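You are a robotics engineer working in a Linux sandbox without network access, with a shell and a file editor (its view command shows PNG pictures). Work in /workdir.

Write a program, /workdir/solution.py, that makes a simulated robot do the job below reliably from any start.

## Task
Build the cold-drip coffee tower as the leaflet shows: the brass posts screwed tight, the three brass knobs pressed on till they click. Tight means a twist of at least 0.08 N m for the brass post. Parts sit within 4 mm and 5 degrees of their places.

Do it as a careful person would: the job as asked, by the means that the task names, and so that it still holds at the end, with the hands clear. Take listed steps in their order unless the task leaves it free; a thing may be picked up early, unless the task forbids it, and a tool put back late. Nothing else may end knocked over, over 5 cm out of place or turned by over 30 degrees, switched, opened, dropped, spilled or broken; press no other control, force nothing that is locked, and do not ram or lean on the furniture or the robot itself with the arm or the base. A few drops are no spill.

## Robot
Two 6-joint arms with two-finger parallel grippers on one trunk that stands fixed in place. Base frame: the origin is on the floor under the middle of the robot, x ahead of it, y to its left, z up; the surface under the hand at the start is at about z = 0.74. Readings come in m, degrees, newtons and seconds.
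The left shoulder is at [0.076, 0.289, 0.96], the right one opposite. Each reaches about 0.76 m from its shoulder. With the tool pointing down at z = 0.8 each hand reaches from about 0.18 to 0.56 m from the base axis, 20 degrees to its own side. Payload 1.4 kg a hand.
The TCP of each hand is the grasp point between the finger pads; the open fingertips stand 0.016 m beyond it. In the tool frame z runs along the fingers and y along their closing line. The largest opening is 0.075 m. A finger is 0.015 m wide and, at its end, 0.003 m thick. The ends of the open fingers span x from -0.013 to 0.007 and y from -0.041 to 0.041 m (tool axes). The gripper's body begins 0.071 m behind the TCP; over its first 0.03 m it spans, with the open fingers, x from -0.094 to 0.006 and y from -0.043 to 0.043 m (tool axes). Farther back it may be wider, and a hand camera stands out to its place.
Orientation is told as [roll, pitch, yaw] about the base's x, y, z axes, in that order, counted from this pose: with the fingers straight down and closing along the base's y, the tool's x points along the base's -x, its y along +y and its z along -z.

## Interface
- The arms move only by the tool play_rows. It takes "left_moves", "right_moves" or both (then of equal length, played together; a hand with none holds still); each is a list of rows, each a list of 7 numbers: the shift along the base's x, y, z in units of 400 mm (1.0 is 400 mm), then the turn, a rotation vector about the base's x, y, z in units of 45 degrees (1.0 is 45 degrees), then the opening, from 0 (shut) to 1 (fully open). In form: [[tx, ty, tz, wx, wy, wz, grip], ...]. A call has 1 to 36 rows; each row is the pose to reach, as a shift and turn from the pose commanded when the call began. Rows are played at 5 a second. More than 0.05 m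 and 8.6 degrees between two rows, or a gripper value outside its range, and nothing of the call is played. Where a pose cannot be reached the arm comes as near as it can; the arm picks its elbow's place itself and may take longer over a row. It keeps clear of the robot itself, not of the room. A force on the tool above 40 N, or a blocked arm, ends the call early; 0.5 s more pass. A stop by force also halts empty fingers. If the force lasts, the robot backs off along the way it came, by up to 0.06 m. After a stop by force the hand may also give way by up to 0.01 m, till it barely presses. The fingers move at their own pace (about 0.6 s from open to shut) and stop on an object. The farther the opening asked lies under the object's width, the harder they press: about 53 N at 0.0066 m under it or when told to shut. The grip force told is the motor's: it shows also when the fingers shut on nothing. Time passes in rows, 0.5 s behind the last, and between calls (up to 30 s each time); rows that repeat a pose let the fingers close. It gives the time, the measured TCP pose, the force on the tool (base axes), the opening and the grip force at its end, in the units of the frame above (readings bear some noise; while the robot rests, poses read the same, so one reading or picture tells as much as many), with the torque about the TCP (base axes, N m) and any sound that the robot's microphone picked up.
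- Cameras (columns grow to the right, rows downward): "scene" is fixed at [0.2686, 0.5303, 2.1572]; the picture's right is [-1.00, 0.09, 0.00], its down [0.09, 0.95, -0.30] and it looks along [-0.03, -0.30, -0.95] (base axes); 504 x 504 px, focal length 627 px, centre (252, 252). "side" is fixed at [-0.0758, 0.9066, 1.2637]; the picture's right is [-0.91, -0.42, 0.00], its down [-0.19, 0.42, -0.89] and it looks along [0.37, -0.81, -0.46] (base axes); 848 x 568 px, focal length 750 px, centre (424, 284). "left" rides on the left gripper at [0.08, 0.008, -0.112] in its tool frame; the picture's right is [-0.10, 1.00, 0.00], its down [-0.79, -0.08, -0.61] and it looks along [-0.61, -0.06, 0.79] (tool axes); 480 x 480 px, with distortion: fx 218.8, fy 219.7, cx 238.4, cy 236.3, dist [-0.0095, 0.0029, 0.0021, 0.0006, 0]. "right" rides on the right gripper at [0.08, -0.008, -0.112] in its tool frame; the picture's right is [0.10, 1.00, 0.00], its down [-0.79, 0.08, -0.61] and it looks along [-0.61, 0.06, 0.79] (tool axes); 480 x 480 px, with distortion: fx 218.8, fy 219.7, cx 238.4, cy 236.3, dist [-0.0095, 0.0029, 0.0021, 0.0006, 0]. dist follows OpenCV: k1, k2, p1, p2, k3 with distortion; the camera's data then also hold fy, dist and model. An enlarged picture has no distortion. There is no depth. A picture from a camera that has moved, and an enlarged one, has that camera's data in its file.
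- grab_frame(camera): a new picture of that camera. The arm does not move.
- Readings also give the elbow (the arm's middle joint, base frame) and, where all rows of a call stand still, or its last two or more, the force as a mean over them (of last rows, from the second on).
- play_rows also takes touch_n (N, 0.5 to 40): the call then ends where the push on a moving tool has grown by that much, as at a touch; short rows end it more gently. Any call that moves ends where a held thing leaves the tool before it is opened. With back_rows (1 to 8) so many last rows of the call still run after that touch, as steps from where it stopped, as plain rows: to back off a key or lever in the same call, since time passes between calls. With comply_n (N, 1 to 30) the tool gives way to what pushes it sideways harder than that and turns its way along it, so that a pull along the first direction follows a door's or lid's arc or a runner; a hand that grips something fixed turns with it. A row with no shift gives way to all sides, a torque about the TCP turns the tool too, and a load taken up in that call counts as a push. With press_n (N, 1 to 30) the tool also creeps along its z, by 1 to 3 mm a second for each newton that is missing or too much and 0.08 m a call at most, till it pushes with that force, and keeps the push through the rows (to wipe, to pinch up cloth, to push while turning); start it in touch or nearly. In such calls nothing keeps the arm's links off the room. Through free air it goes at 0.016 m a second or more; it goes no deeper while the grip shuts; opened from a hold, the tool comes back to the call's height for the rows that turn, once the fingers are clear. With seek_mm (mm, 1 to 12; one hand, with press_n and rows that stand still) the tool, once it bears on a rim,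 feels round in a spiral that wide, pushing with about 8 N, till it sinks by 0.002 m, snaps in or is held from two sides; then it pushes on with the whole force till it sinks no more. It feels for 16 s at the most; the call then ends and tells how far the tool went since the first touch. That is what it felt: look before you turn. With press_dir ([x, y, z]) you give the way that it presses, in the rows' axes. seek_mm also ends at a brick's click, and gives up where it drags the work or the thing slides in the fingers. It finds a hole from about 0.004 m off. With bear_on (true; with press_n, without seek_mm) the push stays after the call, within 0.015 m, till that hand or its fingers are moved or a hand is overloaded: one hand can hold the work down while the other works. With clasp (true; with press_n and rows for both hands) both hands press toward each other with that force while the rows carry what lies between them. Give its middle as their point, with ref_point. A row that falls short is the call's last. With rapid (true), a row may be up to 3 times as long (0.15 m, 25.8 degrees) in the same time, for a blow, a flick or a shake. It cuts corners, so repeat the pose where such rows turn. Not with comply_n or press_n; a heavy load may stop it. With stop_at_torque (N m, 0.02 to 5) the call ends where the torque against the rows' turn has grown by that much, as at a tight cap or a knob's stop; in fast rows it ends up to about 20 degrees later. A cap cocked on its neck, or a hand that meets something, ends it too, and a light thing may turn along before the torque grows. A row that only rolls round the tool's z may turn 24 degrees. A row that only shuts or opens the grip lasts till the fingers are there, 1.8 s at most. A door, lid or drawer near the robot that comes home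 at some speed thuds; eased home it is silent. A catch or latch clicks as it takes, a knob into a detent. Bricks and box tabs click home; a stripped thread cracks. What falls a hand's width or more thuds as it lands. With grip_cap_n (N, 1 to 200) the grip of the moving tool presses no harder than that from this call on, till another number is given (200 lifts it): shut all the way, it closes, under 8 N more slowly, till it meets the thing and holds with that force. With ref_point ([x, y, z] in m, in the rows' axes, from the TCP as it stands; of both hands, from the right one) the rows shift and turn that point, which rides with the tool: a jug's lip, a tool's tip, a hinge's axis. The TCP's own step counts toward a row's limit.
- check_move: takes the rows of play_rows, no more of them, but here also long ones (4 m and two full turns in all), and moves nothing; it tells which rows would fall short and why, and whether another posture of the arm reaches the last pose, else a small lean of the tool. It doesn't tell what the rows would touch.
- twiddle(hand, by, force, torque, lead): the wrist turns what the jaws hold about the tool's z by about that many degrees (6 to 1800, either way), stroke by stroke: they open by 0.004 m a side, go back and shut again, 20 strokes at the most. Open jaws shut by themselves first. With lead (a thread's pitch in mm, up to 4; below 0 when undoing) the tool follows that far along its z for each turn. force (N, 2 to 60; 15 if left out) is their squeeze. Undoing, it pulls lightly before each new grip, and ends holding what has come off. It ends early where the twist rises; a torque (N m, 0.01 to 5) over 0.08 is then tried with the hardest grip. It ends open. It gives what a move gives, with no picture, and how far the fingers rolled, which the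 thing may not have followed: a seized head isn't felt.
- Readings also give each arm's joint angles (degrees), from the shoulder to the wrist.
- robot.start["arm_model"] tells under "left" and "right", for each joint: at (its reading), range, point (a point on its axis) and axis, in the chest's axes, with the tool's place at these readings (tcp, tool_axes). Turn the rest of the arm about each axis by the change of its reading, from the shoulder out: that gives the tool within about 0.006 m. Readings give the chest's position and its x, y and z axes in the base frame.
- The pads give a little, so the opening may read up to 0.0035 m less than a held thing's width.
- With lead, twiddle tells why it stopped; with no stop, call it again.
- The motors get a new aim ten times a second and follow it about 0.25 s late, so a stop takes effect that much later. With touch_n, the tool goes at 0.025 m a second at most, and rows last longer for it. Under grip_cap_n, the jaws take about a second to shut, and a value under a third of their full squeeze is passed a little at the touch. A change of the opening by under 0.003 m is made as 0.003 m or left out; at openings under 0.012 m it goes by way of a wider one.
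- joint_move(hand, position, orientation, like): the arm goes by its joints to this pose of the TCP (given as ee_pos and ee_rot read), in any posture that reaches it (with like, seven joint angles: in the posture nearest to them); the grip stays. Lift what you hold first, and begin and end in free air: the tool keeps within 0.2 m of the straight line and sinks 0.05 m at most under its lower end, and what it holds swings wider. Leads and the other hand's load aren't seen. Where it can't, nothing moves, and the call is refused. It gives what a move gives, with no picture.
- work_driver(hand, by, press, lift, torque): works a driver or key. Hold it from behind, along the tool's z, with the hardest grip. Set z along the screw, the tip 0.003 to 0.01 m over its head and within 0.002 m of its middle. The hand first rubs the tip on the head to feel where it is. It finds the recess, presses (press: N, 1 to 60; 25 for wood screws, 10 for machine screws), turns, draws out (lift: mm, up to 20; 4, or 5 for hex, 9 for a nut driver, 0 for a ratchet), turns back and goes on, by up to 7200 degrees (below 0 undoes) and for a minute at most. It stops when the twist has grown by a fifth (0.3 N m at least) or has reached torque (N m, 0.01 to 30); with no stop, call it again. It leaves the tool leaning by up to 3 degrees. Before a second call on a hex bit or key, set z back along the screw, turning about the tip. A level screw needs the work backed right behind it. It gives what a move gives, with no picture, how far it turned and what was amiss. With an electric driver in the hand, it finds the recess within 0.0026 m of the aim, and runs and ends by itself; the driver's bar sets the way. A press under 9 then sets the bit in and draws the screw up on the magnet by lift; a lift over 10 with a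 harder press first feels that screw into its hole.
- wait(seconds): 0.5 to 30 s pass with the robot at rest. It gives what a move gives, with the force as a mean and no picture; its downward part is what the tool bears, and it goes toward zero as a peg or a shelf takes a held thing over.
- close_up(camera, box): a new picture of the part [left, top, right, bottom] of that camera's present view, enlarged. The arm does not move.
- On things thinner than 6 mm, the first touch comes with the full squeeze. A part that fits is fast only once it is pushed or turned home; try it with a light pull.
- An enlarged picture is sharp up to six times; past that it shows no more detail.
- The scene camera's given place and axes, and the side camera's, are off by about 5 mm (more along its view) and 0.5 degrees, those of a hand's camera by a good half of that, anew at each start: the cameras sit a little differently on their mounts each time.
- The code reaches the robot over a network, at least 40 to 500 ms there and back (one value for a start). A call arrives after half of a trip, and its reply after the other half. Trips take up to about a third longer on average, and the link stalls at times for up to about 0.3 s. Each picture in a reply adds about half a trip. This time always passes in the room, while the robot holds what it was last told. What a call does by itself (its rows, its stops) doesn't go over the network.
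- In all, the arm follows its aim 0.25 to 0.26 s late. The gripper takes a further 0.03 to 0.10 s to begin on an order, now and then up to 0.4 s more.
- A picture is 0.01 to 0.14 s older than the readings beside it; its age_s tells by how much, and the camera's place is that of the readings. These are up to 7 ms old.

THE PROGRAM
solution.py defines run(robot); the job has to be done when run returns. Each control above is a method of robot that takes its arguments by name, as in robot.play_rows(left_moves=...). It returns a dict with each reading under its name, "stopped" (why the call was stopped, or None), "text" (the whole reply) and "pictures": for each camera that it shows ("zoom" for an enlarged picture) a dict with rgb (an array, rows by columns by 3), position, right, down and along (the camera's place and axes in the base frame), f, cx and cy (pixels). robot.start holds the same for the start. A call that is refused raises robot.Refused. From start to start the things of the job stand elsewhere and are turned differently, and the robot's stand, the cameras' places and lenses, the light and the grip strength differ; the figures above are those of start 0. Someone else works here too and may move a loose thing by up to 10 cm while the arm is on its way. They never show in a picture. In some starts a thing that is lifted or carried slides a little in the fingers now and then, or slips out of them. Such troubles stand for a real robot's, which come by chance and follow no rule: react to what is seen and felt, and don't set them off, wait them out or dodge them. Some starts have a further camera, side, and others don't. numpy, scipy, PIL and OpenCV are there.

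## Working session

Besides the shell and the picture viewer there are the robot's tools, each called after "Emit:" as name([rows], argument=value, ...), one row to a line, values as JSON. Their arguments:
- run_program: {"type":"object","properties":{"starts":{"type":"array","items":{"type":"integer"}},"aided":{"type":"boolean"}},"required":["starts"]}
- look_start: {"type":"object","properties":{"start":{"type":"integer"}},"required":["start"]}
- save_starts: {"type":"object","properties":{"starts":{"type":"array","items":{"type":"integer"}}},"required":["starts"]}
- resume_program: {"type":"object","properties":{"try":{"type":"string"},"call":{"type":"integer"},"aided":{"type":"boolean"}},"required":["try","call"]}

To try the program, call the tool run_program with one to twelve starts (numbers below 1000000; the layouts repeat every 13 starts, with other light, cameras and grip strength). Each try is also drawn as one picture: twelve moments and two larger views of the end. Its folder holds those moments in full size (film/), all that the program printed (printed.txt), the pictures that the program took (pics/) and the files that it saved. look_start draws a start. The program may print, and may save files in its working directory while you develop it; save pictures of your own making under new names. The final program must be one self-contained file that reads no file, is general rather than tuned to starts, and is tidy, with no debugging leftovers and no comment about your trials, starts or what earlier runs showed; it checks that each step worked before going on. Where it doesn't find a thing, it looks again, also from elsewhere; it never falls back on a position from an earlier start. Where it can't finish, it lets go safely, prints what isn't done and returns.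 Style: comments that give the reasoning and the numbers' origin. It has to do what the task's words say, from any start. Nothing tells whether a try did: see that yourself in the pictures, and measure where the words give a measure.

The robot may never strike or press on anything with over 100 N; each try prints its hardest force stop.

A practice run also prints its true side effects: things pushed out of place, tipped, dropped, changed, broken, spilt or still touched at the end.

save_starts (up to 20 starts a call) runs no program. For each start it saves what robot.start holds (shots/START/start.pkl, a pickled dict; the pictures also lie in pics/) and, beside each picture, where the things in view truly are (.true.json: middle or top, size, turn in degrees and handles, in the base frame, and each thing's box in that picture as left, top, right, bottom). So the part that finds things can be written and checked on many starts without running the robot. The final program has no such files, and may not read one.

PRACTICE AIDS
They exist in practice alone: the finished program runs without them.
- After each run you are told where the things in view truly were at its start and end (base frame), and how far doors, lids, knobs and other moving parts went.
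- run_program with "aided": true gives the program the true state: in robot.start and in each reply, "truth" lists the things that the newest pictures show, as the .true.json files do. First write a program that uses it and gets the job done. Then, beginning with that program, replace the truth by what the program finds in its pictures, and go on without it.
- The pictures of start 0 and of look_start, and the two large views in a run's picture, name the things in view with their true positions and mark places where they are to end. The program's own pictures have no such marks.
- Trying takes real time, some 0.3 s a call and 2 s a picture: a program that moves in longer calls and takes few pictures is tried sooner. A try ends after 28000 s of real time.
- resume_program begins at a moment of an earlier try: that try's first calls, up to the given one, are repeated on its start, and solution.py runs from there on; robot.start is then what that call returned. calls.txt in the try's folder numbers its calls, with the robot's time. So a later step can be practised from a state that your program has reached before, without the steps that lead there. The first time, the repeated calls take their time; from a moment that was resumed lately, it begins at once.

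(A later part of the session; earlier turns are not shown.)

```bash
cd /workdir; cat src/c_vision.py src/c_vsurvey.py
```

```text
# -------------------------------------------------------------------- vision

def hidden(points, eye, solids, margin):
    """Which points lie behind one of the solids, grown by `margin`."""
    covered = np.zeros(len(points), bool)
    for planes in solids:
        height = points @ planes[:, :3].T + planes[:, 3] - margin
        rate = (eye - points) @ planes[:, :3].T
        t = -height / np.where(abs(rate) < 1e-12, 1e-12, rate)
        covered |= np.where(rate < 0, t, 0).max(1) < np.where(rate >= 0, t, 1).min(1)
    return covered


def sectors(normals):
    return np.rint(np.arctan2(normals[:, 1], normals[:, 0]) * 8 / np.pi).astype(int) % 8


class Fit:
    """A shape's pose in camera axes, the share of its edges (0 to 1) that the picture
    bears out, how firmly the picture fixes the pose, and the leeway that is left."""

    def __init__(self, T, leeway, score=0.0, information=np.zeros((6, 6))):
        self.T, self.score, self.information = T, score, information
        self.leeway = np.linalg.cholesky(inv(information + inv(leeway @ leeway.T)))


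class View:
    """A picture, with the means to lay a shape's edges over it."""

    def __init__(self, picture):
        self.rgb = cv2.GaussianBlur(picture["rgb"], (0, 0), 0.8)
        self.size = np.array(self.rgb.shape[1::-1])
        self.focal = np.array([picture["f"], picture.get("fy", picture["f"])])
        self.centre = np.array([picture["cx"], picture["cy"]]) - 0.5  # to array indices
        self.distortion = picture.get("dist")
        axes = np.c_[picture["right"], picture["down"], picture["along"]]
        self.told = pose(picture["position"], Rotation.from_matrix(axes).as_matrix())
        self.pose = self.told
        self.cover = []  # (shape, its pose in camera axes) of what stands in the way
        self.known_strengths = {}

    def pixels(self, points):
        u = points[..., :2] / np.maximum(points[..., 2:], 1e-3)
        if self.distortion is not None:
            k1, k2, p1, p2 = self.distortion[:4]
            x, y = u[..., 0], u[..., 1]
            r2 = np.minimum(x * x + y * y, 4)
            u = u * (1 + k1 * r2 + k2 * r2 * r2)[..., None] + np.stack(
                [2 * p1 * x * y + p2 * (r2 + 2 * x * x), p1 * (r2 + 2 * y * y) + 2 * p2 * x * y], -1)
        return u * self.focal + self.centre

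    def contains(self, u):
        return ((u > 3) & (u < self.size - 4)).all(-1)

    def colours(self, u):
        u = u.astype(np.float32)
        return np.float32(cv2.remap(self.rgb, u[..., 0], u[..., 1], cv2.INTER_LINEAR, borderMode=cv2.BORDER_REPLICATE))

    def uncovered(self, points, cover=()):
        """Which points (camera axes) are in the picture and in plain sight."""
        free = self.contains(self.pixels(points)) & (points[:, 2] > 0.02)
        for shape, T in [*self.cover, *cover]:
            free &= ~hidden(apply(inv(T), points), inv(T)[:3, 3], shape.solids, 0.8 * MM)
        return free

    def edges(self, shape, T, cover=()):
        """The visible edge points, their weights, pixels and image normals."""
        eye = inv(T)[:3, 3]
        points, tangents, weights = shape.edges(eye)
        keep = self.uncovered(apply(T, points), cover) & ~hidden(points, eye, shape.solids, -0.3 * MM)
        points, tangents = points[keep], tangents[keep]
        u = self.pixels(apply(T, points))
        along = unit(self.pixels(apply(T, points + 1e-4 * tangents)) - u)
        return points, weights[keep], u, along[:, ::-1] * (-1, 1)

    def nearest_edges(self, u, normals, span):
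        """Per point, the strongest near colour step along its normal: (pixels off, strength)."""
        reach = int(min(2 * span.max(), 40)) + 3
        steps = np.arange(-reach, reach + 1)
        line = u[:, None] + steps[None, :, None] * normals[:, None]
        along = (normals[:, ::-1] * (1, -1))[:, None]
        colour = sum(self.colours(line + k * along) for k in (-2, 0, 2)) / 3
        change = colour[:, 2:] - colour[:, :-2]
        grey = change.mean(-1, keepdims=True)
        # Hue counts double: shadows change only the brightness.
        size = np.sqrt(grey[..., 0] ** 2 + 4 * ((change - grey) ** 2).mean(-1))
        before, here, after = size[:, :-2], size[:, 1:-1], size[:, 2:]
        contrast = here / (colour[:, 2:-2].mean(-1) + 40)
        strength = np.where((here >= before) & (here > after), contrast / (contrast + 0.08), 0)
        place = steps[2:-2] + np.clip(0.5 * (before - after) / np.minimum(before - 2 * here + after, -1e-6),
                                      -0.5, 0.5)
        best = np.arange(len(u)), (strength * np.exp(-0.5 * (place / span[:, None]) ** 2)).argmax(1)
        return place[best], strength[best]

    def refine(self, shape, T, leeway, cover=(), spans=(3, 2, 1, 0.6, 0.4), prior=None):
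        """Draw the shape onto the picture's edges, searching `spans` mm round by
        round.  The columns of `leeway` are its likely departures from `prior`."""
        prior = T if prior is None else prior
        # Blur and shading make things look a fraction of a pixel stouter or thinner.  This
        # swell is a seventh unknown; else a thin post would seem millimetres nearer or farther.
        doubt = 0.04 * MM + 0.25 * abs(T[2, 3]) / self.focal[0]
        stiffness, swell = block_diag(inv(leeway @ leeway.T), doubt ** -2), 0.0
        for span in spans:
            points, weights, u, normals = self.edges(shape, T, cover)
            if len(points) < 12:
                return Fit(T, leeway)
            outward = unit(points * (1, 1, 0))

            def across(T, swell):
                """How far each edge point lies along its normal."""
                return ((self.pixels(apply(T, points + swell * outward)) - u) * normals).sum(1)
            scale = self.focal[0] * MM / apply(T, points)[:, 2]  # pixels per mm
            span = np.maximum(span * scale, 1.5)
            place, strength = self.nearest_edges(u, normals, span)
            slope = np.stack([across(T @ nudge(d[:6]), d[6]) for d in 1e-5 * np.eye(7)], 1) / 1e-5
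            # An edge is good to 0.15 mm and 0.4 pixels; four neighbours count as one.
            trust = weights * strength ** 2 / (4 * ((0.15 * scale) ** 2 + 0.4 ** 2))
            for _ in range(4):
                error = place - across(T, swell)
                w = trust / (1 + (2 * error / span) ** 2) ** 2
                information = slope.T @ (slope * w[:, None])
                step = np.linalg.solve(information + stiffness,
                                       slope.T @ (w * error) - stiffness @ np.r_[offset(prior, T), swell])
                T, swell = T @ nudge(step[:6]), np.clip(swell + step[6], -0.4 * MM, 0.4 * MM)
        shared = information[:6, 6]
        information = information[:6, :6] - np.outer(shared, shared) / (information + stiffness)[6, 6]
        support = strength * np.exp(-0.5 * (error / np.maximum(0.3 * scale, 1)) ** 2)
        return Fit(T, leeway, np.average(support, weights=weights), information)

    def strengths(self, stride):
        """Per sector of direction, how much of an edge (0 to 1) each pixel is."""
        if stride not in self.known_strengths:
            image = cv2.GaussianBlur(np.log(self.rgb + np.float32(30)), (0, 0), 0.6 * stride)
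            image = 2 * image - image.mean(-1, keepdims=True)
            dx, dy = (cv2.Sobel(image, -1, *order) * stride / 8 for order in ((1, 0), (0, 1)))
            angles = np.arange(8, dtype=np.float32)[:, None, None] * np.float32(np.pi / 8)
            xx, xy, yy = ((a * b).mean(-1) for a, b in ((dx, dx), (dx, dy), (dy, dy)))
            size = np.sqrt(abs(xx * np.cos(angles) ** 2 + xy * np.sin(2 * angles) + yy * np.sin(angles) ** 2))
            across = np.maximum(size - np.roll(size, 4, axis=0), 0)
            self.known_strengths[stride] = across / (across + 0.03)
        return self.known_strengths[stride]

    def sweep(self, shape, T, reach, cover=(), count=1):
        """Slide the shape's edges over the picture by up to `reach` m.  Gives,
        for the best matches, the turn of the camera that brings it there."""
        points, weights, u, normals = self.edges(shape, T, cover)
        if len(points) < 12:
            return [np.eye(4)]
        middle = apply(T, points).mean(0)
        scale = self.focal[0] / middle[2]
        stride = max(1, int(0.6 * MM * scale))
        reach = int(reach * scale / stride + 1) * stride
        sector = sectors(normals)
        votes = np.zeros((2 * reach // stride + 1,) * 2, np.float32)
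        for k, strength in enumerate(self.strengths(stride)):
            strength = np.pad(strength, reach)
            for (x, y), w in zip(np.rint(u[sector == k]).astype(int), weights[sector == k]):
                votes += w * strength[y:y + 2 * reach + 1:stride, x:x + 2 * reach + 1:stride]
        turns = []
        for _ in range(count):
            y, x = np.unravel_index(votes.argmax(), votes.shape)
            cv2.circle(votes, (int(x), int(y)), max(2, int(2 * MM * scale / stride)), 0, -1)
            ray = middle / middle[2]
            moved = ray + np.r_[(np.array([x, y]) * stride - reach) / self.focal, 0]
            turns.append(pose(rotation=rot(np.cross(unit(ray), unit(moved)))))
        return turns

    def find(self, shape, T, reach, leeway, cover=(), count=3):
        """The best fit within about `reach` m, across the line of sight, of T."""
        fits = []
        for turn in self.sweep(shape, T, reach, cover, count):
            # Of all ways to get there, take the likeliest under the leeway.
            middle = self.edges(shape, T, cover)[0].mean(0) if turn[0, 0] < 1 else np.zeros(3)
            u = self.pixels(apply(T, middle))
            slope = np.stack([self.pixels(apply(T @ nudge(d), middle)) - u for d in 1e-5 * leeway.T], 1)
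            step = np.linalg.pinv(slope / 1e-5) @ (self.pixels(apply(turn @ T, middle)) - u)
            fits.append(self.refine(shape, T @ nudge(leeway @ step), leeway, cover, prior=T))
        return max(fits, key=lambda fit: fit.score)


def frame(view, points):
    """The square of the view round points in camera axes; enlarging is sharp up to six times."""
    u = np.clip(view.pixels(points), 0, view.size)
    half = np.clip(np.ptp(u, axis=0).max() / 2, view.size.min() / 12, view.size.min() / 2)
    middle = np.clip((u.min(0) + u.max(0)) / 2, half, view.size - half)
    return np.r_[middle - half, middle + half].astype(int).tolist()


# -------------------------------------------------------------------- search

PATCH, STEP = 0.16, 2 * MM  # the table is searched patch by patch, in such steps
PATCHES = np.array([(x, y, TABLE) for x in 0.22 + PATCH * np.arange(4) for y in PATCH * np.arange(-3.5, 4)])


def tints(rgb, reference=(0, 0, 0)):
    """Brightness, red over green and green over blue, as logarithms."""
    r, g, b = np.moveaxis(np.log(rgb + np.float32(10)), -1, 0)
    return np.stack([g, r - g, g - b], -1) - np.float32(reference)


def likeness(tint, colour):
    middle, spread = np.float32(colour)
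    return np.exp(-0.5 * (((tint - middle) / spread) ** 2).sum(-1))


def table_tint(views):
    """The usual tint of wood in the middle of the table."""
    grid = np.mgrid[0.25:0.55:0.01, -0.35:0.35:0.01, TABLE:1].reshape(3, -1).T
    samples = []
    for view in views:
        points = apply(inv(view.pose), grid)
        samples.append(tints(view.colours(view.pixels(points)[None])[0])[view.uncovered(points)])
    samples = np.vstack(samples)
    wood = samples[(samples[:, 1] > 0.05) & (samples[:, 2] > 0.08)]
    return np.median(wood, axis=0) if len(wood) else np.zeros(3)


def surroundings(kind):
    return circle(kind.radius + 15 * MM, 0, 16)[0]


def leeway_of(kind, reach, height=2 * MM, lean=0.25 * DEG, turn=3 * DEG):
    """How far a part may be from where it is expected."""
    return np.diag([reach, reach, height, lean, lean, turn if kind.plate else 1e-4])


def hints(view, kind, T, match, bare):
    """Likely places (vote, pose) of a kind in the patch round T.  Each edge and
    colour probe maps the patch into the picture by a homography."""
    count = int(PATCH / STEP) + 5
    world = inv(view.pose)
    lens = np.r_[np.c_[np.diag(view.focal), view.centre], [UP]]
    corner = T[:3, 3] - STEP * (count // 2) * np.array([1, 1, 0])

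    def seen(image, point):
        H = lens @ np.c_[STEP * world[:3, :2], apply(world, corner + point)]
        return cv2.warpPerspective(image, H, (count, count), flags=cv2.INTER_LINEAR | cv2.WARP_INVERSE_MAP)

    shape, eye = kind.shape, view.pose[:3, 3] - T[:3, 3]
    points, tangents, weights = shape.edges(eye)
    # Of a plate only the round middle counts here: its turn is not known yet.
    keep = ~hidden(points, eye, shape.solids, -0.3 * MM) & (np.hypot(*points.T[:2]) < 36 * MM)
    keep = np.flatnonzero(keep)[::1 + keep.sum() // 70]
    u, ahead = (view.pixels(apply(world @ T, (points + step * tangents)[keep])) for step in (0, 1e-4))
    strengths = view.strengths(max(2, round(1.5 * MM * view.focal[0] / norm(eye))))
    edge = sum(w * seen(strengths[k], p) for p, w, k in
               zip(points[keep], weights[keep], sectors((ahead - u)[:, ::-1] * (-1, 1)))) / weights[keep].sum()
    colour, around = (np.mean([seen(image, p) for p in probes], axis=0)
                      for image, probes in ((match, kind.probes), (bare, surroundings(kind))))
    votes = (edge * colour * np.minimum(around / 0.3, 1)).astype(np.float32)
    rows, columns = np.nonzero((votes == cv2.dilate(votes, np.ones((13, 13)))) & (votes > 0.03))
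    return [(votes[r, c], pose(corner + STEP * np.array([c, r, 0]))) for r, c in zip(rows, columns)]


def examine(view, kind, T, table):
    """Fit a kind at a hint: (merit, true pose)."""
    turns = np.arange(0, 120, 6) * DEG if kind.plate else [0]
    leeway = leeway_of(kind, 4 * MM, turn=5 * DEG)
    starts = [inv(view.pose) @ T @ upright(yaw=turn) for turn in turns]
    rough = max((view.refine(kind.shape, S, leeway, spans=(3,)) for S in starts), key=lambda fit: fit.score)
    fit = view.refine(kind.shape, rough.T, leeway)
    colour, around = (likeness(tints(view.colours(view.pixels(apply(fit.T, probes))[None])[0], table), wanted).mean()
                      for probes, wanted in ((kind.probes, kind.colour), (surroundings(kind), BARE)))
    usual = 0.25 if kind.name == "carafe" else 0.55  # half of its collar is seen through glass
    return fit.score * min(colour / usual, 1) * min(around / 0.3, 1), levelled(view.pose @ fit.T, T[2, 3])


def vacant(view, kind, T, taken):
    """Whether a part at T would be clear of those `taken` (kind, pose), on the table and in the picture."""
    if any(apart(T, at) < 0.7 * (kind.radius + other.radius) + 0.012 for other, at in taken):
        return False
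    cover = [(other.bulk, inv(view.pose) @ at) for other, at in taken]
    return view.uncovered(apply(inv(view.pose) @ T, kind.probes), cover).mean() > 0.4


def choose(trials, wanted, taken, least):
    """The best trials that do not contradict each other, as (kind, pose)."""
    found = []
    for merit, T, kind, view in sorted(trials, key=lambda trial: -trial[0]):
        lacking = wanted[kind] - sum(other is kind for other, _ in found)
        if merit > least and lacking and vacant(view, kind, T, taken + found):
            found.append((kind, T))
    return found


def detect(sights, wanted, taken):
    """Try the wanted kinds {kind: how many} in one camera's sights (enlarged
    picture, its patches).  Gives trials: (merit, pose, kind, picture)."""
    table, trials = table_tint([view for view, _ in sights]), []
    places = {kind: [] for kind in wanted}
    for view, patches in sights:
        tint = tints(view.rgb, table)
        bare = likeness(tint, BARE)
        for kind in wanted:
            match = likeness(tint, kind.colour)
            for x, y, _ in patches:
                places[kind] += [(*hint, view) for hint in hints(view, kind, pose((x, y, kind.floor)), match, bare)]
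        view.known_strengths.clear()  # they take much memory
    for kind, count in wanted.items():
        sure = taken + choose(trials, wanted, taken, 0.58)
        best = sorted(places[kind], key=lambda place: -place[0])[:80]
        best = [(T, view) for _, T, view in best if vacant(view, kind, T, sure)][:2 + 3 * count]
        trials += [(*examine(view, kind, T, table), kind, view) for T, view in best]
    return trials
```

```bash
cd /workdir; cat src/d_arm.py src/e_room.py
```

```text
# ---------------------------------------------------------------------- arms

JOINTS = [0, 1, 3, 4, 5, 6]  # the readings list a seventh joint that this arm lacks
NEUTRAL = DEG * np.array([0, 0, 90, 90, 90, 0])  # upper arm upright, tool straight down
FULL = 0.075  # widest opening
# Measured on the arm: how far each joint trails its command by friction and
# sags, its stiffness (N m per rad), how much it bends under load, and its play.
LAG = DEG * np.array([0.28, 0.65, 0.47, 0.42, 0.38, 0.35])
SAG = DEG * np.array([0, 0, -0.2, 0, 0, 0])
STIFFNESS = np.array([80.0, 80, 80, 10, 10, 10])
BENDING = DEG * np.array([0, 0.08, 0.08, 0.35, 0.35, 0])
PLAY = DEG * np.array([0.13, 0, 0, 0, 0.07, 0])
# Spread of the errors that change from start to start: shift of the whole arm,
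# the joints' zeros, the camera's mount, and the bending of arm and wrist.
SPREAD = np.r_[[0.02] * 3, DEG * np.array([0.5, 1, 1, 3, 3, 3]), [3 * MM] * 3, [0.35 * DEG] * 3, 0.3, 0.5]


def linkage(home, axes, points, turns):
    """Tool pose, joint axes and points on them after the joints have turned."""
    T, moved = np.eye(4), []
    for axis, point, turn in zip(axes, points, np.moveaxis(turns, -1, 0)):
        T = T @ pose(point, rot(np.multiply.outer(turn, axis))) @ pose(-point)
        moved.append((T[..., :3, :3] @ axis, apply(T, point)))
    return T @ home, *(np.stack(column, -2) for column in zip(*moved))


class Arm:
    """One arm.  Poses are true ones: the readings corrected by a model of
    their errors, which the hand's camera calibrates."""

    def __init__(self, robot, side):
        self.robot, self.side = robot, side
        start = robot.start
        model = start["arm_model"][side]
        chest = pose(start["chest position"], np.array(start["chest axes"]).T)
        self.q = DEG * np.array(model["at"])[JOINTS]
        self.limits = DEG * np.array(model["range"])[JOINTS].T
        tool = chest @ pose(model["tcp"], np.array(model["tool_axes"]).T)
        home, axes, self.points = linkage(tool, np.array(model["axis"])[JOINTS] @ chest[:3, :3].T,
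                                          apply(chest, model["point"])[JOINTS], NEUTRAL - self.q)
        # In the neutral posture the arm lies in one plane, square to the base.
        self.shoulder = self.points[0] * (1, 1, 0)
        self.points[:, 1] = home[1, 3] = self.shoulder[1]
        self.home, self.axes = pose(home[:3, 3], DOWN), axes.round()
        self.lens = View(start["pictures"][side])
        self.told_mount = inv(self.chain(self.q)[0]) @ self.lens.told
        self.errors, self.play = np.zeros(len(SPREAD)), np.zeros(6)
        self.command = None  # joint angles last asked for; None while unknown
        self.opening = FULL
        self.load = 0.0  # weight in the hand
        self.snaps = 0  # how many were heard while this arm worked
        self.take(start)

    # Kinematics

    def chain(self, q):
        return linkage(self.home, self.axes, self.points, q - NEUTRAL)

    def jacobian(self, q, point=(0, 0, 0)):
        T, axes, points = self.chain(q)
        return np.c_[cross(axes, apply(T, point) - points), axes].T

    def weight_torques(self, q):
        """Torque of the links' weight on each joint; masses of a typical 5 kg arm."""
        T, axes, points = self.chain(q)
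        p = np.moveaxis(points, -2, 0)
        centres = np.stack([p[0], (p[1] + p[2]) / 2, (p[2] + p[3]) / 2, (p[3] + p[4]) / 2, p[5],
                            apply(T, (-0.044, 0, -0.085))], -2)
        borne = 9.81 * np.triu(np.tile([0, 1.3, 1.0, 0.45, 0.4, 0.7], (6, 1)))
        return (axes * cross(borne @ centres - borne.sum(1)[:, None] * points, -UP)).sum(-1)

    def bias(self, q, errors):
        """True less read joint angles."""
        return errors[3:9] + BENDING * self.weight_torques(q) * (1 + np.repeat(errors[15:], 3))

    def tool(self, q=None):
        """True tool pose, now or at the readings q."""
        q = self.q + self.play if q is None else q
        return pose(self.errors[:3]) @ self.chain(q + self.bias(q, self.errors))[0]

    @property
    def mount(self):
        return self.told_mount @ nudge(self.errors[9:15])

    def solve(self, T):
        """The readings at which the tool truly is at T, and how far they are from
        the joints' limits (below 0 if T is out of reach)."""
        wrist = np.r_[self.points[5, :2], self.points[4, 2]]  # where the last two axes meet
        at = apply(T @ inv(self.home), wrist) - self.errors[:3] - self.shoulder
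        swing = np.arctan2(at[..., 1], at[..., 0])
        R = rot(np.multiply.outer(-swing, UP)) @ T[..., :3, :3] @ DOWN
        pitch = np.arctan2(R[..., 0, 2], R[..., 2, 2])
        # In the arm's plane, as complex numbers: outward + i upward.
        corners = (np.vstack([self.points[1:4], wrist]) - self.shoulder) @ (1, 0, 1j)
        upper, fore, drop = np.diff(corners)
        span = norm(at[..., :2], axis=-1) + 1j * at[..., 2] - corners[0] - drop * np.exp(-1j * pitch)
        cos = (abs(span) ** 2 - abs(upper) ** 2 - abs(fore) ** 2) / abs(2 * upper * fore)
        bend = np.arccos(np.clip(cos, -1, 1))
        elbow = np.angle(fore / upper) + np.maximum(bend, 8 * DEG)
        lift = np.angle((upper + fore * np.exp(-1j * elbow)) / span)
        turns = np.stack([swing, lift, elbow, pitch - lift - elbow, -np.arcsin(np.clip(R[..., 1, 2], -1, 1)),
                          np.arctan2(R[..., 1, 0], R[..., 1, 1])], -1)
        true = NEUTRAL + turns * self.axes.sum(1)
        q = true - self.bias(true - self.errors[3:9], self.errors)
        # A nearly straight elbow (under 12 degrees) counts as a limit, too.
        return q, np.minimum(np.minimum(q - self.limits[0], self.limits[1] - q).min(-1), bend - 12 * DEG)

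    def bearing(self, position):
        """Direction from the shoulder."""
        return np.arctan2(position[..., 1] - self.shoulder[1], position[..., 0] - self.shoulder[0])

    # Motion

    def take(self, reply):
        """Keep a reply's readings."""
        def reading(name):
            return np.array(reply[f"{self.side}_{name}"], float)
        # Angles come in tenths of a degree; the position sharpens them.
        q = DEG * reading("joint angles")[JOINTS]
        J = self.jacobian(q)[:3]
        q = q + J.T @ np.linalg.solve(J @ J.T + 0.01 * np.eye(3), reading("ee_pos") - self.chain(q)[0][:3, 3])
        self.q, self.play = q, np.clip(self.play - (q - self.q), -PLAY, PLAY)
        self.width, self.moment, self.reply = float(reading("width")), reading("moment"), reply
        self.snaps += any(sound in str(reply.get("heard")) for sound in ("snap", "click"))

    def jump(self, q):
        """Go to q by the robot's own joint move, which also makes the command known."""
        T = self.chain(q)[0]
        angles = Rotation.from_matrix(T[:3, :3] @ DOWN).as_euler("xyz", degrees=True)
        self.take(self.robot.joint_move(hand=self.side, position=T[:3, 3].tolist(), orientation=angles.tolist(),
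                                        like=np.insert(q / DEG, 2, 0).tolist()))
        self.command = q

    def send(self, commands, opening=None, **options):
        """Play joint commands, one a row; tells whether all were played."""
        if self.command is None:
            self.jump(self.q)
        self.opening = self.opening if opening is None else opening
        grip = float(np.clip(self.opening / FULL, 0, 1))
        limit = (2.7 if options.get("rapid") else 0.9) * np.array([0.05, 8.6 * DEG])
        path, last = [], self.command
        for q in np.clip(commands, self.limits[0] + 0.2 * DEG, self.limits[1] - 0.2 * DEG):
            poses = self.chain(np.linspace(last, q, 9))[0]
            step = np.max([norm(offset(A, B).reshape(2, 3), axis=1) for A, B in zip(poses, poses[1:])], axis=0)
            path += list(np.linspace(last, q, 2 + int(max(8 * step / limit)))[1:])
            last = q
        for chunk in np.array_split(path, 1 + (len(path) - 1) // 36):
            origin = self.chain(self.command)[0]
            rows = [[*(T[:3, 3] - origin[:3, 3]) / 0.4, *rotvec(T[:3, :3] @ origin[:3, :3].T) / (45 * DEG), grip]
                    for T in self.chain(chunk)[0]]
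            reply = self.robot.play_rows(**{self.side + "_moves": np.array(rows).tolist()}, **options)
            self.take(reply)
            self.command = None if reply["stopped"] else chunk[-1]
            if reply["stopped"] and "left the tool" in reply["stopped"]:
                raise Lost(f"the {self.side} hand has lost what it held")
            if reply["stopped"]:
                return False
        return True

    def effort(self, q, push=0.0):
        """What a command needs beyond q to bear the load and push down with `push` N."""
        return SAG + self.jacobian(q)[2] * (self.load - push) / STIFFNESS

    def trace(self, path, opening=None, push=0.0, **options):
        """Follow joint angles, leading each joint by its friction lag."""
        lead, last, commands = np.zeros(6), self.q, []
        for q in path:
            moved = abs(q - last) > 0.1 * DEG
            lead, last = np.where(moved, np.sign(q - last) * LAG, lead), np.where(moved, q, last)
            commands.append(q + lead + self.effort(q, push))
        return self.send(commands, opening, **options)

    def move(self, goal, speed=0.1, **options):
        """Go straight to a true pose, or as near as the joints allow."""
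        here = self.tool()
        d = offset(here, goal)
        count = 1 + int(max(norm(d[:3]) / (0.2 * speed), norm(d[3:]) / (7 * DEG)))
        path = self.solve(here @ nudge(np.outer(np.arange(1, count + 1) / count, d)))[0]
        return self.trace(path - self.play, **options)

    def settle(self, goal, point=(0, 0, 0), tolerance=0.6 * MM, lever=0.02, height=0.4, tries=12):
        """Bring `point` (tool axes) to where it is with the tool at `goal`.  A joint
        that moves stops about 0.15 degrees off at random, so each go moves as few
        as pay.  A turn counts by `lever` (m), an error in z by the share `height`."""
        weights = np.array([1, 1, height, 0.02, 0.02, lever])
        extra = np.zeros(6)
        for k in range(tries + 1):
            here = self.tool()
            error = weights * np.r_[apply(goal, point) - apply(here, point), rotvec(goal[:3, :3] @ here[:3, :3].T)]
            if k == tries or norm(error) < tolerance * (1 + k / 12):
                return norm(error)
            J, choices = weights[:, None] * self.jacobian(self.q, point), []
            for joints in (list(c) for count in (1, 2, 3, 4, 6) for c in combinations(range(6), count)):
                step, A = np.zeros(6), J[:, joints]
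                step[joints] = np.linalg.solve(A.T @ A + 1e-5 * np.eye(len(joints)), A.T @ error)
                choices.append((norm(error - J @ step) ** 2 + (0.1 * DEG * norm(A)) ** 2, step))
            step = min(choices, key=lambda choice: choice[0])[1]
            way, before = np.sign(step), self.q
            extra = np.where(extra * way > 0, extra, 0)
            self.send([self.q + step + way * (LAG + PLAY) + abs(way) * self.play + extra + self.effort(self.q)])
            extra = np.where(abs(self.q - before) < 0.08 * DEG, extra + 0.3 * way * LAG, 0)

    def grip(self, opening, **options):
        """Work the fingers with the joints relaxed where they are."""
        self.trace([self.q], opening, **options)

    # Sight

    def look(self, points):
        """A picture, enlarged round the true world points."""
        box = frame(self.lens, apply(inv(self.tool() @ self.mount), points))
        view = View(self.robot.close_up(camera=self.side, box=box)["pictures"]["zoom"])
        # The arm may have crept on since its last reading; the picture tells by how much.
        T, now = self.chain(self.q)[0], view.told @ inv(self.told_mount)
        weights = np.repeat([1, 0.2], 3)
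        J = weights[:, None] * self.jacobian(self.q)
        crept = weights * np.r_[now[:3, 3] - T[:3, 3], rotvec(now[:3, :3] @ T[:3, :3].T)]
        step = np.linalg.solve(J.T @ J + 1e-4 * np.eye(6), J.T @ crept)
        self.q, self.play = self.q + step, np.clip(self.play - step, -PLAY, PLAY)
        view.pose = self.tool() @ self.mount
        view.cover = [(finger_shape(self.width), inv(self.mount))]
        return view

    def calibrate(self, sightings, fingers):
        """Fit the error model to sightings (joint angles, fit, true pose of the
        thing) and to a fit of the fingers.  Gives each sighting's misfit."""
        def whitening(fit, floor):
            return inv(np.linalg.cholesky(inv(fit.information + np.eye(6)) + np.diag(np.repeat(floor, 3) ** 2)))
        q, fits, things = zip(*sightings)
        q, things = np.array(q), np.array(things)
        # The model leaves about 0.5 mm and 0.12 degrees unexplained.
        scales = [whitening(fingers, (0.3 * MM, 0.3 * DEG))] + [whitening(fit, (0.5 * MM, 0.12 * DEG)) for fit in fits]

        def residuals(errors):
            mount = self.told_mount @ nudge(errors[9:15])
            seen = inv(pose(errors[:3]) @ self.chain(q + self.bias(q, errors))[0] @ mount) @ things
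            rows = np.concatenate([scale @ offset(fit.T, T)
                                   for scale, fit, T in zip(scales, [fingers, *fits], [inv(mount), *seen])])
            return np.r_[rows / (1 + rows ** 2 / 9) ** 0.25, errors / SPREAD]
        result = least_squares(residuals, self.errors, x_scale=SPREAD, max_nfev=30)
        self.errors = result.x
        return norm(result.fun[6:-len(SPREAD)].reshape(-1, 6), axis=1)


# ---------------------------------------------------------------- free space

CELL, ORIGIN, CELLS = 2 * MM, np.array([-0.2, -0.8]), (560, 800)  # the map's grid
MARGINS = MM * np.array([0, 2, 4, 7, 10, 15, 22, 30])


def box(x, y, z, counts):
    """Points that fill a box given in mm."""
    return MM * np.stack(np.meshgrid(*map(np.linspace, *zip(x, y, z), counts)), -1).reshape(-1, 3)


def finger_points(opening):
    z = np.linspace(FINGER[0, 0] + 2.5 * MM, FINGER[-1, 0], 12)
    far, thick = (np.interp(-z, -FINGER[:, 0], FINGER[:, k]) for k in (1, 2))
    return np.vstack([np.c_[6.2 * MM + share * (far - 6.2 * MM), side * (opening / 2 + layer * thick), z]
                      for side in (-1, 1) for share in np.linspace(0, 1, 5) for layer in (0, 1 - 0.5 * share)])


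# The rest of the hand in tool axes, from the robot's data and from pictures:
# its body, the wrist behind it, and the camera with its stalk.
HAND = np.vstack([box((-94, 8), (-45, 45), (-70, -100), (10, 9, 2)), box((-74, -14), (-30, 30), (-120, -200), (2, 4, 4)),
                  apply(pose((0.088, 0, -0.122), rot((0, -0.65, 0))), box((-14, 14), (-24, 24), (-14, 14), (3, 5, 3))),
                  box((0, 60), (-8, 8), (-120, -120), (6, 2, 1))])
BALL = np.vstack([-UP, circle(1, 0, 8)[0], circle(0.7, -0.7, 6)[0]])  # lower half of a unit ball


def cell(points):
    index = np.rint((points[..., :2] - ORIGIN) / CELL).astype(int)
    return tuple(np.clip(index[..., k], 0, CELLS[k] - 1) for k in (0, 1))


def cell_points(stride=1):
    """The cells' middles on the table."""
    xy = ORIGIN + CELL * np.moveaxis(np.mgrid[:CELLS[0]:stride, :CELLS[1]:stride], 0, -1)
    return np.dstack([xy, np.full(xy.shape[:2], TABLE)])


def disc(radius):
    return cv2.getStructuringElement(cv2.MORPH_ELLIPSE, (2 * round(radius / CELL) + 1,) * 2)


def stand_heights(cameras, places):
    """Heights of the leaflet stands: wide colourless areas behind the parts' places
    where no picture shows wood.  None rises faster than 4 in 1 or above 0.29 m."""
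    grid = cell_points(2)
    wood, pale = np.zeros((2, *grid.shape[:2]), bool)
    for sights in cameras:
        table = table_tint([view for view, _ in sights])
        for view, _ in sights:
            points = apply(inv(view.pose), grid)
            u = view.pixels(points)
            tint, seen = tints(view.colours(u), table), view.contains(u) & (grid[..., 0] > 0.3)
            seen[seen] = view.uncovered(points[seen])
            wood |= seen & (likeness(tint, BARE) > 0.3)
            pale |= seen & (tint[..., 1] < -0.06) & (tint[..., 2] < -0.1)
    for x, y, _ in places:
        pale &= (grid[..., 0] > x) | (abs(grid[..., 1] - y) > 0.12)
    mask = cv2.medianBlur(cv2.resize(np.uint8(pale & ~wood), CELLS[::-1], interpolation=cv2.INTER_NEAREST), 7)
    _, labels, sizes, _ = cv2.connectedComponentsWithStats(mask)
    mask &= sizes[labels, cv2.CC_STAT_WIDTH] > 0.16 / CELL  # wider than any part
    mask = np.maximum.accumulate(mask, axis=0)  # what lies behind them is avoided, too
    mask = cv2.dilate(cv2.morphologyEx(mask, cv2.MORPH_OPEN, disc(0.04)), disc(4 * MM))
    return TABLE + np.minimum(4 * CELL * cv2.distanceTransform(mask, cv2.DIST_L2, 3), 0.29)


class Room:
    """How high things stand at each spot, and how far an arm keeps from them."""

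    def __init__(self, ground, things):
        self.heights = heights = ground.astype(np.float32)
        grid = cell_points()
        for kind, T in things:
            reach = kind.radius + kind.height * np.sin(lean_of(T)) + CELL
            window = tuple(slice(a, b + 1) for a, b in zip(cell(T[:3, 3] - reach), cell(T[:3, 3] + reach)))
            for planes in kind.bulk.solids:
                planes = planes @ inv(T)
                rise = np.where(abs(planes[:, 2]) < 1e-6, 1e-6, planes[:, 2])
                z = (CELL / 4 - grid[window][..., :2] @ planes[:, :2].T - planes[:, 3]) / rise
                top, bottom = z[..., rise > 0].min(-1), z[..., rise < 0].max(-1)
                heights[window] = np.maximum(heights[window], np.where(top > bottom, top, 0))
        self.grown = np.stack([cv2.dilate(heights, disc(margin)) for margin in MARGINS])

    def gap(self, points, support=0.0):
        """The widest margin that all points keep from what is higher than `support`;
        below 0 if one is inside something."""
        heights = self.grown[(slice(None), *cell(points))]
        above = np.where(heights > support + 2 * MM, points[..., 2] - heights, 1).min(-1)
        count = (np.moveaxis(above, 0, -1) > MARGINS).sum(-1)
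        return np.where(count, MARGINS[count - 1], np.minimum(above[0], -MM))

    def clearance(self, arm, q, opening, support=0.0, load=np.zeros((0, 3))):
        """The gap for the arm at q; only the fingers may come close to `support`."""
        T, (_, axes, p) = arm.tool(q), arm.chain(q)
        motor = p[..., 4, :] + 0.02 * arm.axes[4].sum() * axes[..., 4, :]
        links = np.stack([motor, p[..., 3, :], (2 * p[..., 3, :] + p[..., 2, :]) / 3], -2)
        links = (links[..., None, :] + 0.05 * BALL).reshape(*q.shape[:-1], -1, 3)
        return np.minimum(self.gap(apply(T, finger_points(opening)), support),
                          self.gap(np.concatenate([apply(T, np.vstack([HAND, load])), links], -2)))

    def ease(self, arm, tools, rise, opening, support):
        """The cost of working at these tool poses and up to `rise` above them:
        about 1 for an awkward pose, infinite for an impossible one."""
        q, slack = arm.solve(tools)
        slack = np.minimum(slack, arm.solve(raised(tools, rise))[1])
        cost, fit = np.full(slack.shape, np.inf), slack > 1.5 * DEG
        if fit.any():
            gap = self.clearance(arm, q[fit], opening, support)
            cost[fit] = (np.where(gap > 0, (6 * MM / (abs(gap) + MM)) ** 2, np.inf) + np.exp(1 - slack[fit] / (7 * DEG))
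                         + 0.15 * norm((q[fit] - NEUTRAL)[:, 4:], axis=1) ** 2)
        return cost

    def route(self, arm, goal, opening, load):
        """Joint angles to pass on the way to `goal`: the shortest way that keeps
        30 mm clear, over poses above and behind both ends; else the clearest."""
        def gap(a, b):
            count = 3 + int(abs(b - a).max() / (1.5 * DEG))
            return self.clearance(arm, np.linspace(a, b, count), opening, load=load).min()

        def exits(q):
            T = arm.tool(q)
            inward = -heading(arm.bearing(T[:3, 3]))
            shifts = [dz * UP + dr * inward for dz in (0.03, 0.06, 0.1, 0.15, 0.22) for dr in (0, 0.05, 0.11, 0.2)]
            options, slack = arm.solve(pose(shifts) @ T)
            own = gap(q, q)
            options = [(o, gap(q, o)) for o in options[slack > 0]]
            # Leaving an end costs nothing as long as the way is no tighter than the end itself.
            return [(q, 1.0)] + [(o, 1.0 if g >= min(own, 15 * MM) else g) for o, g in options]

        ways = [(a, b, min(ga, gb)) for (a, ga), (b, gb) in product(exits(arm.q), exits(goal))]
        ways.sort(key=lambda way: norm(np.diff([arm.q, way[0], way[1], goal], axis=0), axis=1).sum())
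        best, widest = None, -np.inf
        for a, b, ends in ways:
            if ends > widest and min(gap(a, a), gap(b, b)) > widest and (found := min(ends, gap(a, b))) > widest:
                best, widest = [a, b, goal], found
        return best, widest
```

```bash
cd /workdir; sed -n 1,330p src/f_job.py
```

```text
# ------------------------------------------------------------------- the job

class Handling:
    """How a kind is held and where it goes.  In mm: its width between the pads,
    the opening to come with, the fingertips' heights over its underside, the
    height of its seat over the table, and how far above that it first meets the
    tower.  In N: the grip and its weight."""

    def __init__(self, width, opening, tips, seat, entry, grip, weight, rest=0):
        self.width, self.opening, self.seat, self.entry, self.rest = MM * np.array([width, opening, seat, entry, rest])
        self.tips, self.grip, self.weight = MM * np.array(tips), grip, weight
        self.release = self.width + 9 * MM


# Glass and thin plastic get a gentle grip, metal and wood the full one.
HANDLING = {KIT[name]: Handling(*figures) for name, figures in {
    "brass post": (15, 30, (52, 66), 18, 11, 200, 1.4, 4),
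    "carafe": (58, 73, (33,), 18, 5, 28, 0.7),
    "dark shelf": (22, 38, (2,), 108, 22, 200, 0.4),
    "cup": (56, 73, (30,), 100, 18, 28, 0.5),
    "screen": (13, 27, (7,), 136, 12, 200, 0.2),
    "black post": (15, 30, (36, 50), 118, 12, 200, 0.5),
    "pale shelf": (27, 42, (2,), 190, 18, 200, 0.4),
    "knob": (18, 33, (4.5,), 200, 8, 200, 0.3, 3),
    "tank": (58, 73, (52,), 182, 16, 28, 0.5),
    "lid": (18, 33, (16,), 253, 7, 200, 0.2)}.items()}
BASE, BRASS_POST, KNOB = KIT["base"], KIT["brass post"], KIT["knob"]
INSETS = ("carafe", "cup", "screen", "tank", "lid")
PAD = MM * np.array([-2, 0, 8])  # where the pads hold a part's axis, in tool axes
TIP = MM * np.array([4.5, 0, 17.2])  # the fingertips' foremost corner
TILTS = DEG * np.arange(-22.5, 61, 7.5)
# Aims (outward, aside) for one go after the other.  A part that lands short slides outward and in.
SEARCH = MM * np.array([(-0.6, 0), (-0.6, 0), (-2.2, 0), (1, 0), (-1, 1.3), (-1, -1.3), (-3.5, 0), (2.5, 0),
                        (1, 1.3), (1, -1.3), (-2.5, 1.3), (-2.5, -1.3)])
YAWS, CORNER_TURNS = DEG * np.arange(0, 360, 10), DEG * np.arange(0, 360, 120)


class Part:
    def __init__(self, kind, T):
        self.kind, self.T = kind, T


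class Hold:
    """A part in a hand: the fingertips' height on it, and its pose in tool axes,
    as it was taken and as it was last seen."""

    def __init__(self, arm, part, tip, H):
        self.arm, self.part, self.tip, self.taken, self.H = arm, part, tip, H, H

    def leeway(self):
        """The pads fix it across their faces; it may sink and swing between them."""
        to_part = inv(self.taken)
        across = unit(np.cross(to_part[:3, 1], UP))
        R, pad = np.c_[across, np.cross(UP, across), UP], apply(to_part, PAD)
        spreads = [1 * MM, 0.4 * MM, 3 * MM, 0.8 * DEG, 2 * DEG, 1.5 * DEG if self.part.kind.plate else 1e-4]
        return np.block([[R, np.cross(pad, R.T).T], [0 * R, R]]) * spreads


def outline(kind, T, margin=0.0):
    """Points round a part."""
    return apply(T, np.vstack([circle(kind.radius + margin, z, 16)[0] for z in (-margin, kind.height + margin)]))


def grasps(kind, tilt, tip):
    """Tool poses in the part's axes, in families whose members are alike by its symmetry."""
    lowest = max(apply(tool_pose((0, 0, 0), 0.0, tilt), finger_points(0) - PAD)[:, 2].min() * -1, 0)
    up = (tip + lowest) * UP
    if not kind.plate:
        return [tool_pose(up, YAWS, tilt) @ pose(-PAD)]
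    # One finger goes into the shelf's hole, the other onto the middle of a side (45 mm out).
    sides = DEG * np.array([60, 180, 300])
    web = (45 * MM - HANDLING[kind].width / 2) * heading(sides) + up
    return [tool_pose(web, sides + way, tilt) @ pose(-PAD) for way in (90 * DEG, -90 * DEG)]


def rise_of(kind, tip):
    """How far the hand must go up for its fingertips to pass over the part."""
    return max(kind.height - tip, 0.01) + 0.015


class Job:
    def __init__(self, robot):
        self.robot = robot
        self.arms = [Arm(robot, "left"), Arm(robot, "right")]
        self.base = None  # the tower's pose
        self.built = [(BASE, np.zeros(3))]  # kinds and their places in the tower
        self.loose = []
        self.stands = np.full(CELLS, TABLE)
        self.rack = []  # where posts stood
        self.shift = np.zeros(3)  # of the robot in the scene camera's reckoning, which all poses share
        self.area = None  # bounds of what is surely table
        self.held = None
        self.setbacks = 0
        self.last = None  # the arm that worked last

    # What stands where

    def things(self, without=None):
        tower = [] if self.base is None else [(kind, self.base @ pose(at)) for kind, at in self.built]
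        return tower + [(part.kind, part.T) for part in self.loose if part is not without]

    def room(self, arm, without=None):
        ground = self.stands.astype(np.float32)

        def column(a, b, radius, top):
            patch = np.zeros(CELLS, np.float32)
            ends = (tuple(int(k) for k in cell(np.asarray(p) + self.shift)[::-1]) for p in (a, b))
            np.maximum(ground, cv2.line(patch, *ends, top, round(2 * radius / CELL)), out=ground)
        # The robot's platform and mast, measured in pictures; the shoulder; the parked other arm.
        (x, right), (_, left) = (cell(self.shift + (0.16, y, 0)) for y in (-0.435, 0.435))
        ground[:x, right:left] = 0.865
        other = self.arms[arm is self.arms[0]]
        column((0, 0, 0), (0, 0, 0), 0.04, 2.0)
        column(arm.shoulder, arm.shoulder, 0.06, 1.0)
        column(other.shoulder, self.parking(other)[:3, 3], 0.06, 2.0)
        for spot in self.rack:
            column(spot - self.shift, spot - self.shift, 0.034, TABLE + RACK_TOP + 0.01)
        return Room(ground, self.things(without))

    def frame_shape(self):
        """The tower without the parts that sit in it with play."""
        shape = Shape()
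        for kind, at in self.built:
            if kind.name not in INSETS:
                shape.add(kind.shape, at)
        return shape

    # Getting about

    def parking(self, arm):
        """Out to the side, clear of the other arm and of the scene camera's view."""
        side = np.sign(arm.shoulder[1]) * 80 * DEG
        return tool_pose(arm.shoulder + 0.2 * heading(side) + 0.99 * UP, side, 0.0)

    def park(self, arm):
        if norm(arm.tool()[:3, 3] - self.parking(arm)[:3, 3]) > 0.05:
            self.travel(arm, self.parking(arm), alone=False)

    def travel(self, arm, goal, opening=None, alone=True):
        """Go to a pose over and round what stands in the way."""
        if alone:
            self.park(self.arms[arm is self.arms[0]])
        q, slack = arm.solve(goal)
        part = self.held.part if self.held and self.held.arm is arm else None
        load = np.zeros((0, 3)) if part is None else outline(part.kind, self.held.H)
        way, gap = self.room(arm, part).route(arm, q, max(arm.width, opening or 0), load)
        LOG('travel', arm.side, goal[:3, 3] * 1e3, 'gap', gap * 1e3, 'slack', slack / DEG)
        if slack < -DEG or gap < 0:
            raise Trouble(f"the {arm.side} hand has no clear way to {goal[:3, 3].round(2)}")
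        path = [arm.q]
        for q in way:
            # Each leg starts and ends gently, as the soft joints would cut a fast corner.
            length = max(norm(arm.tool(q)[:3, 3] - arm.tool(path[-1])[:3, 3]) / 0.03, abs(q - path[-1]).max() / (6 * DEG))
            if length > 0.01:
                share = (1 - np.cos(np.linspace(0, np.pi, 4 + int(1.2 * length))[1:])) / 2
                path += list(path[-1] + np.outer(share, q - path[-1]))
        if len(path) > 1 and not arm.trace(path[1:], opening):
            raise Trouble(f"the {arm.side} arm stopped: {arm.reply['stopped']}")

    # Looking round

    def scene_sights(self):
        """Enlarged pictures of the table, each with the patches to search in it."""
        for arm in self.arms:
            self.park(arm)
        lens, sights = View(self.robot.start["pictures"]["scene"]), []
        for patches in PATCHES.reshape(2, 2, 4, 2, 3).swapaxes(1, 2).reshape(8, 4, 3):
            points = apply(inv(lens.pose), patches.mean(0) + box((-180, 180), (-180, 180), (0, 100), (2, 2, 2)))
            patches = patches[lens.uncovered(apply(inv(lens.pose), patches))]
            if len(patches):
                reply = self.robot.close_up(camera="scene", box=frame(lens, points))
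                sights.append((View(reply["pictures"]["zoom"]), patches))
        return sights

    def hand_sights(self, arm):
        """The same from two high poses of a hand, for its half of the table."""
        sights, side = [], np.sign(arm.shoulder[1])
        patches = PATCHES[side * PATCHES[:, 1] > -0.1]
        outer = side * patches[:, 1] > 0.3
        for bearing, group in ((25 * side * DEG, patches[outer]), (-35 * side * DEG, patches[~outer])):
            self.travel(arm, tool_pose(arm.shoulder + 0.28 * heading(bearing) + 1.09 * UP, bearing, 28 * DEG), FULL)
            for patch in group:
                sights.append((arm.look(patch + box((-100, 100), (-100, 100), (0, 90), (2, 2, 2))), patch[None]))
        self.park(arm)
        return sights

    def sort_out(self, cameras, wanted):
        """Bring the wanted kinds' places up to date from the cameras' sights."""
        self.loose = [part for part in self.loose if part.kind not in wanted]
        taken = self.things()
        trials = [trial for sights in cameras for trial in detect(sights, wanted, taken)]
        for kind, T in choose(trials, wanted, taken, 0.33):
            LOG('found', kind.name, T[:3, 3] * 1e3, [(round(t[0], 2), t[3].pose[2, 3] < 1.3) for t in trials if t[1] is T])
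            if kind is BASE:
                self.base = T
            else:
                self.loose.append(Part(kind, T))

    def lacking(self):
        """How many of each kind are not in the tower yet."""
        counts = {kind: kind.count - sum(other is kind for other, _ in self.built) for kind in KIT.values()}
        return {kind: count for kind, count in counts.items() if count}

    def calibrate(self, arm):
        """Learn the arm's errors from pictures of the base, taken in postures that differ widely."""
        sightings, fingers, room = [], None, self.room(arm)
        for yaw, tilt, distance in ((0, 15, 0.27), (-50, 5, 0.24), (50, 5, 0.24), (25, 32, 0.22), (-25, 32, 0.3),
                                    (0, 0, 0.2), (-65, 20, 0.22), (65, 20, 0.22), (0, 45, 0.24)):
            # The base shows 23 degrees above the picture's middle, clear of the fingers.
            more, back = (grid.ravel() for grid in np.mgrid[0:31:10, 0:0.17:0.02])
            camera = tool_pose(self.base[:3, 3], arm.bearing(self.base[:3, 3]) + yaw * DEG, (tilt + more) * DEG)
            camera = camera @ pose(rotation=arm.mount[:3, :3]) @ pose(np.outer(distance + back, (0, 0.39, -0.92)))
            tools = camera @ inv(arm.mount)
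            q, slack = arm.solve(tools)
            good = (slack > 3 * DEG) & (room.clearance(arm, q, FULL) > 0.025) & (tools[:, 2, 3] > 0.87)
            if not good.any():
                continue
            self.travel(arm, tools[good.argmax()], FULL)
            if fingers is None:
                view, shape = arm.look(apply(arm.tool(), [(0, -0.06, 0.02), (0, 0.06, -0.03)])), finger_shape(arm.width)
                view.cover, shape.solids = [], []
                fingers = view.find(shape, inv(arm.mount), 8 * MM, np.diag(np.repeat([3 * MM, 0.2 * DEG], 3)))
            doubt = 1.0 if len(sightings) < 3 else 0.3
            view = arm.look(outline(BASE, self.base, 0.04 * doubt))
            fit = view.find(BASE.shape, inv(view.pose) @ self.base, 0.05 * doubt,
                            doubt * np.diag(np.repeat([0.015, 3 * DEG], 3)), self.cover(view), count=5)
            if fit.score > 0.55:
                sightings.append((arm.q + arm.play, fit, self.base))
                misfit = arm.calibrate(sightings, fingers)
        if len(sightings) < 4:
            raise Trouble(f"the {arm.side} hand's camera does not find the base")
        LOG('calibrated', arm.side, misfit, arm.errors[:3] * 1e3, arm.errors[3:9] / DEG, arm.errors[9:15] * U6, arm.errors[15:])
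        q = np.array([sighting[0] for sighting in sightings])
        return (arm.tool(q) - arm.chain(q)[0])[:, :3, 3].mean(0)

    def get_ready(self):
        for arm in self.arms:
            arm.jump(arm.solve(self.parking(arm))[0])
        scene = self.scene_sights()
        self.sort_out([scene], {BASE: 1, **self.lacking()})
        if self.base is None:
            raise Trouble("the base is not to be seen")
        # The readings are right on average, so their mean error is the scene camera's.
        self.shift = np.mean([self.calibrate(arm) for arm in self.arms], axis=0) * (1, 1, 0)
        cameras = [self.scene_sights(), *map(self.hand_sights, self.arms)]
        self.sort_out(cameras, self.lacking())
        self.stands = stand_heights(cameras, [T[:3, 3] for _, T in self.things()])
        self.rack = [part.T[:3, 3] for part in self.loose if part.kind.floor > TABLE]
        self.area = ConvexHull([T[:2, 3] for _, T in self.things()]).equations
        DUMP(self, 'cams', [[(v.rgb, v.focal, v.centre, v.pose, p) for v, p in c] for c in cameras])

    def cover(self, view, without=None, frame=False):
        """What may hide things in a picture, in camera axes; the tower's frame only if asked."""
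        things = [(kind, T) for k, (kind, T) in enumerate(self.things(without))
                  if frame or k >= len(self.built) or kind.name in INSETS]
        return [(kind.bulk, inv(view.pose) @ T) for kind, T in things if apart(T, view.pose) < 0.4]

    def locate(self, arm, part, reach=0.012):
        """A loose part's pose as the hand's camera sees it now, or None."""
        view, kind = arm.look(outline(part.kind, part.T, reach)), part.kind
        cover = self.cover(view, part, frame=True)
        fit = view.find(kind.shape, inv(view.pose) @ part.T, reach, leeway_of(kind, reach, 3 * MM), cover)
        SNAP(view, [(kind.shape, fit.T, cover)], f'locate {kind.name} {fit.score:.2f}')
        LOG('locate', kind.name, round(fit.score, 2), offset(part.T, view.pose @ fit.T) * U6)
        return levelled(view.pose @ fit.T) if fit.score > 0.35 else None

    def sight_tower(self, arm, at, close=None):
        """The tower's pose as the hand's camera sees it round the place `at`.  A wide
        picture tells the distance; a `close` one, if given, sharpens the rest."""
        view = arm.look(apply(self.base, np.vstack([circle(0.08, at[2] + dz, 12)[0] for dz in (-0.02, 0.02)])))
        shape, cover = self.frame_shape(), self.cover(view)
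        fit = view.find(shape, inv(view.pose) @ self.base, 10 * MM, leeway_of(BASE, 5 * MM, lean=0.4 * DEG), cover)
        tower = view.pose @ fit.T
        SNAP(view, [(shape, fit.T, cover)], f'tower {fit.score:.2f}')
        text = f'{fit.score:.2f} {offset(self.base @ pose(at), tower @ pose(at)) * U6}'
        if fit.score < 0.35:
            LOG('  tower', text)
            raise Lost("the tower is not where it was")
        if close:
            fit = close.refine(shape, inv(close.pose) @ tower, 2 * fit.leeway, self.cover(close), spans=(1, 0.6, 0.4))
            text += f' close {fit.score:.2f} {offset(tower @ pose(at), close.pose @ fit.T @ pose(at))[:3] * 1e3}'
            tower = close.pose @ fit.T
        LOG('  tower', text)
        self.base = levelled(tower @ pose(at[2] * UP), TABLE)
        return tower

    def sight_held(self, *points):
        """Fit the held part anew in a picture that also takes in `points`."""
        hold, kind = self.held, self.held.part.kind
        arm = hold.arm
        if arm.width < HANDLING[kind].width - 6 * MM:
            raise Lost(f"the {kind.name} has slipped from the fingers")
        view = arm.look(np.vstack([outline(kind, arm.tool() @ hold.H, 6 * MM), *points]))
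        taken = inv(arm.mount) @ hold.taken
        fit = view.find(kind.shape, taken, 6 * MM, hold.leeway())
        if fit.score < 0.45 or norm(inv(hold.leeway()) @ offset(taken, fit.T)) > 3:  # it has slid
            again = view.find(kind.shape, taken, 20 * MM, 4 * hold.leeway(), count=6)
            fit = again if again.score > fit.score - 0.02 else fit
        hold.H, hold.part.T = arm.mount @ fit.T, view.pose @ fit.T
        SNAP(view, [(kind.shape, fit.T, ())], f'held {fit.score:.2f}')
        LOG('  held', kind.name, round(fit.score, 2), offset(hold.taken, hold.H) * U6, 'w %.1f' % (arm.width * 1e3))
        return view

    def sight_seated(self, view, kind, seat, cover):
        """Fit a part near its seat; pins and holes leave it little play."""
        play = 1.5 * MM if kind.name in INSETS else 0.7 * MM
        return view.find(kind.shape, inv(view.pose) @ seat, 8 * MM, leeway_of(kind, play, 3 * MM, 1.5 * DEG), cover)

    # Planning

    def approach(self, kind, tip):
        """How far above its seat a part is brought in; the carafe comes down between the posts."""
        return 0.13 if kind.name == "carafe" else max(HANDLING[kind].entry + 0.02, rise_of(kind, tip))

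    def options(self, part):
        """All ways to take a part: (cost, arm, room, fingertips' height, family of grasps, its easiest)."""
        kind, handling, found = part.kind, HANDLING[part.kind], []
        for arm in self.arms:
            room = self.room(arm, part)
            for tilt, tip in product(TILTS, handling.tips):
                for family in grasps(kind, tilt, tip):
                    cost = room.ease(arm, part.T @ family, rise_of(kind, tip), handling.opening, part.T[2, 3])
                    cost += (tilt / (45 * DEG) - 0.3) ** 2
                    found.append((cost.min(), arm, room, tip, family, family[cost.argmin()]))
        return found

    def plan(self, part, seat):
        """The easiest way to bring a part toward `seat`: (cost, arm, grasp in the part's
```

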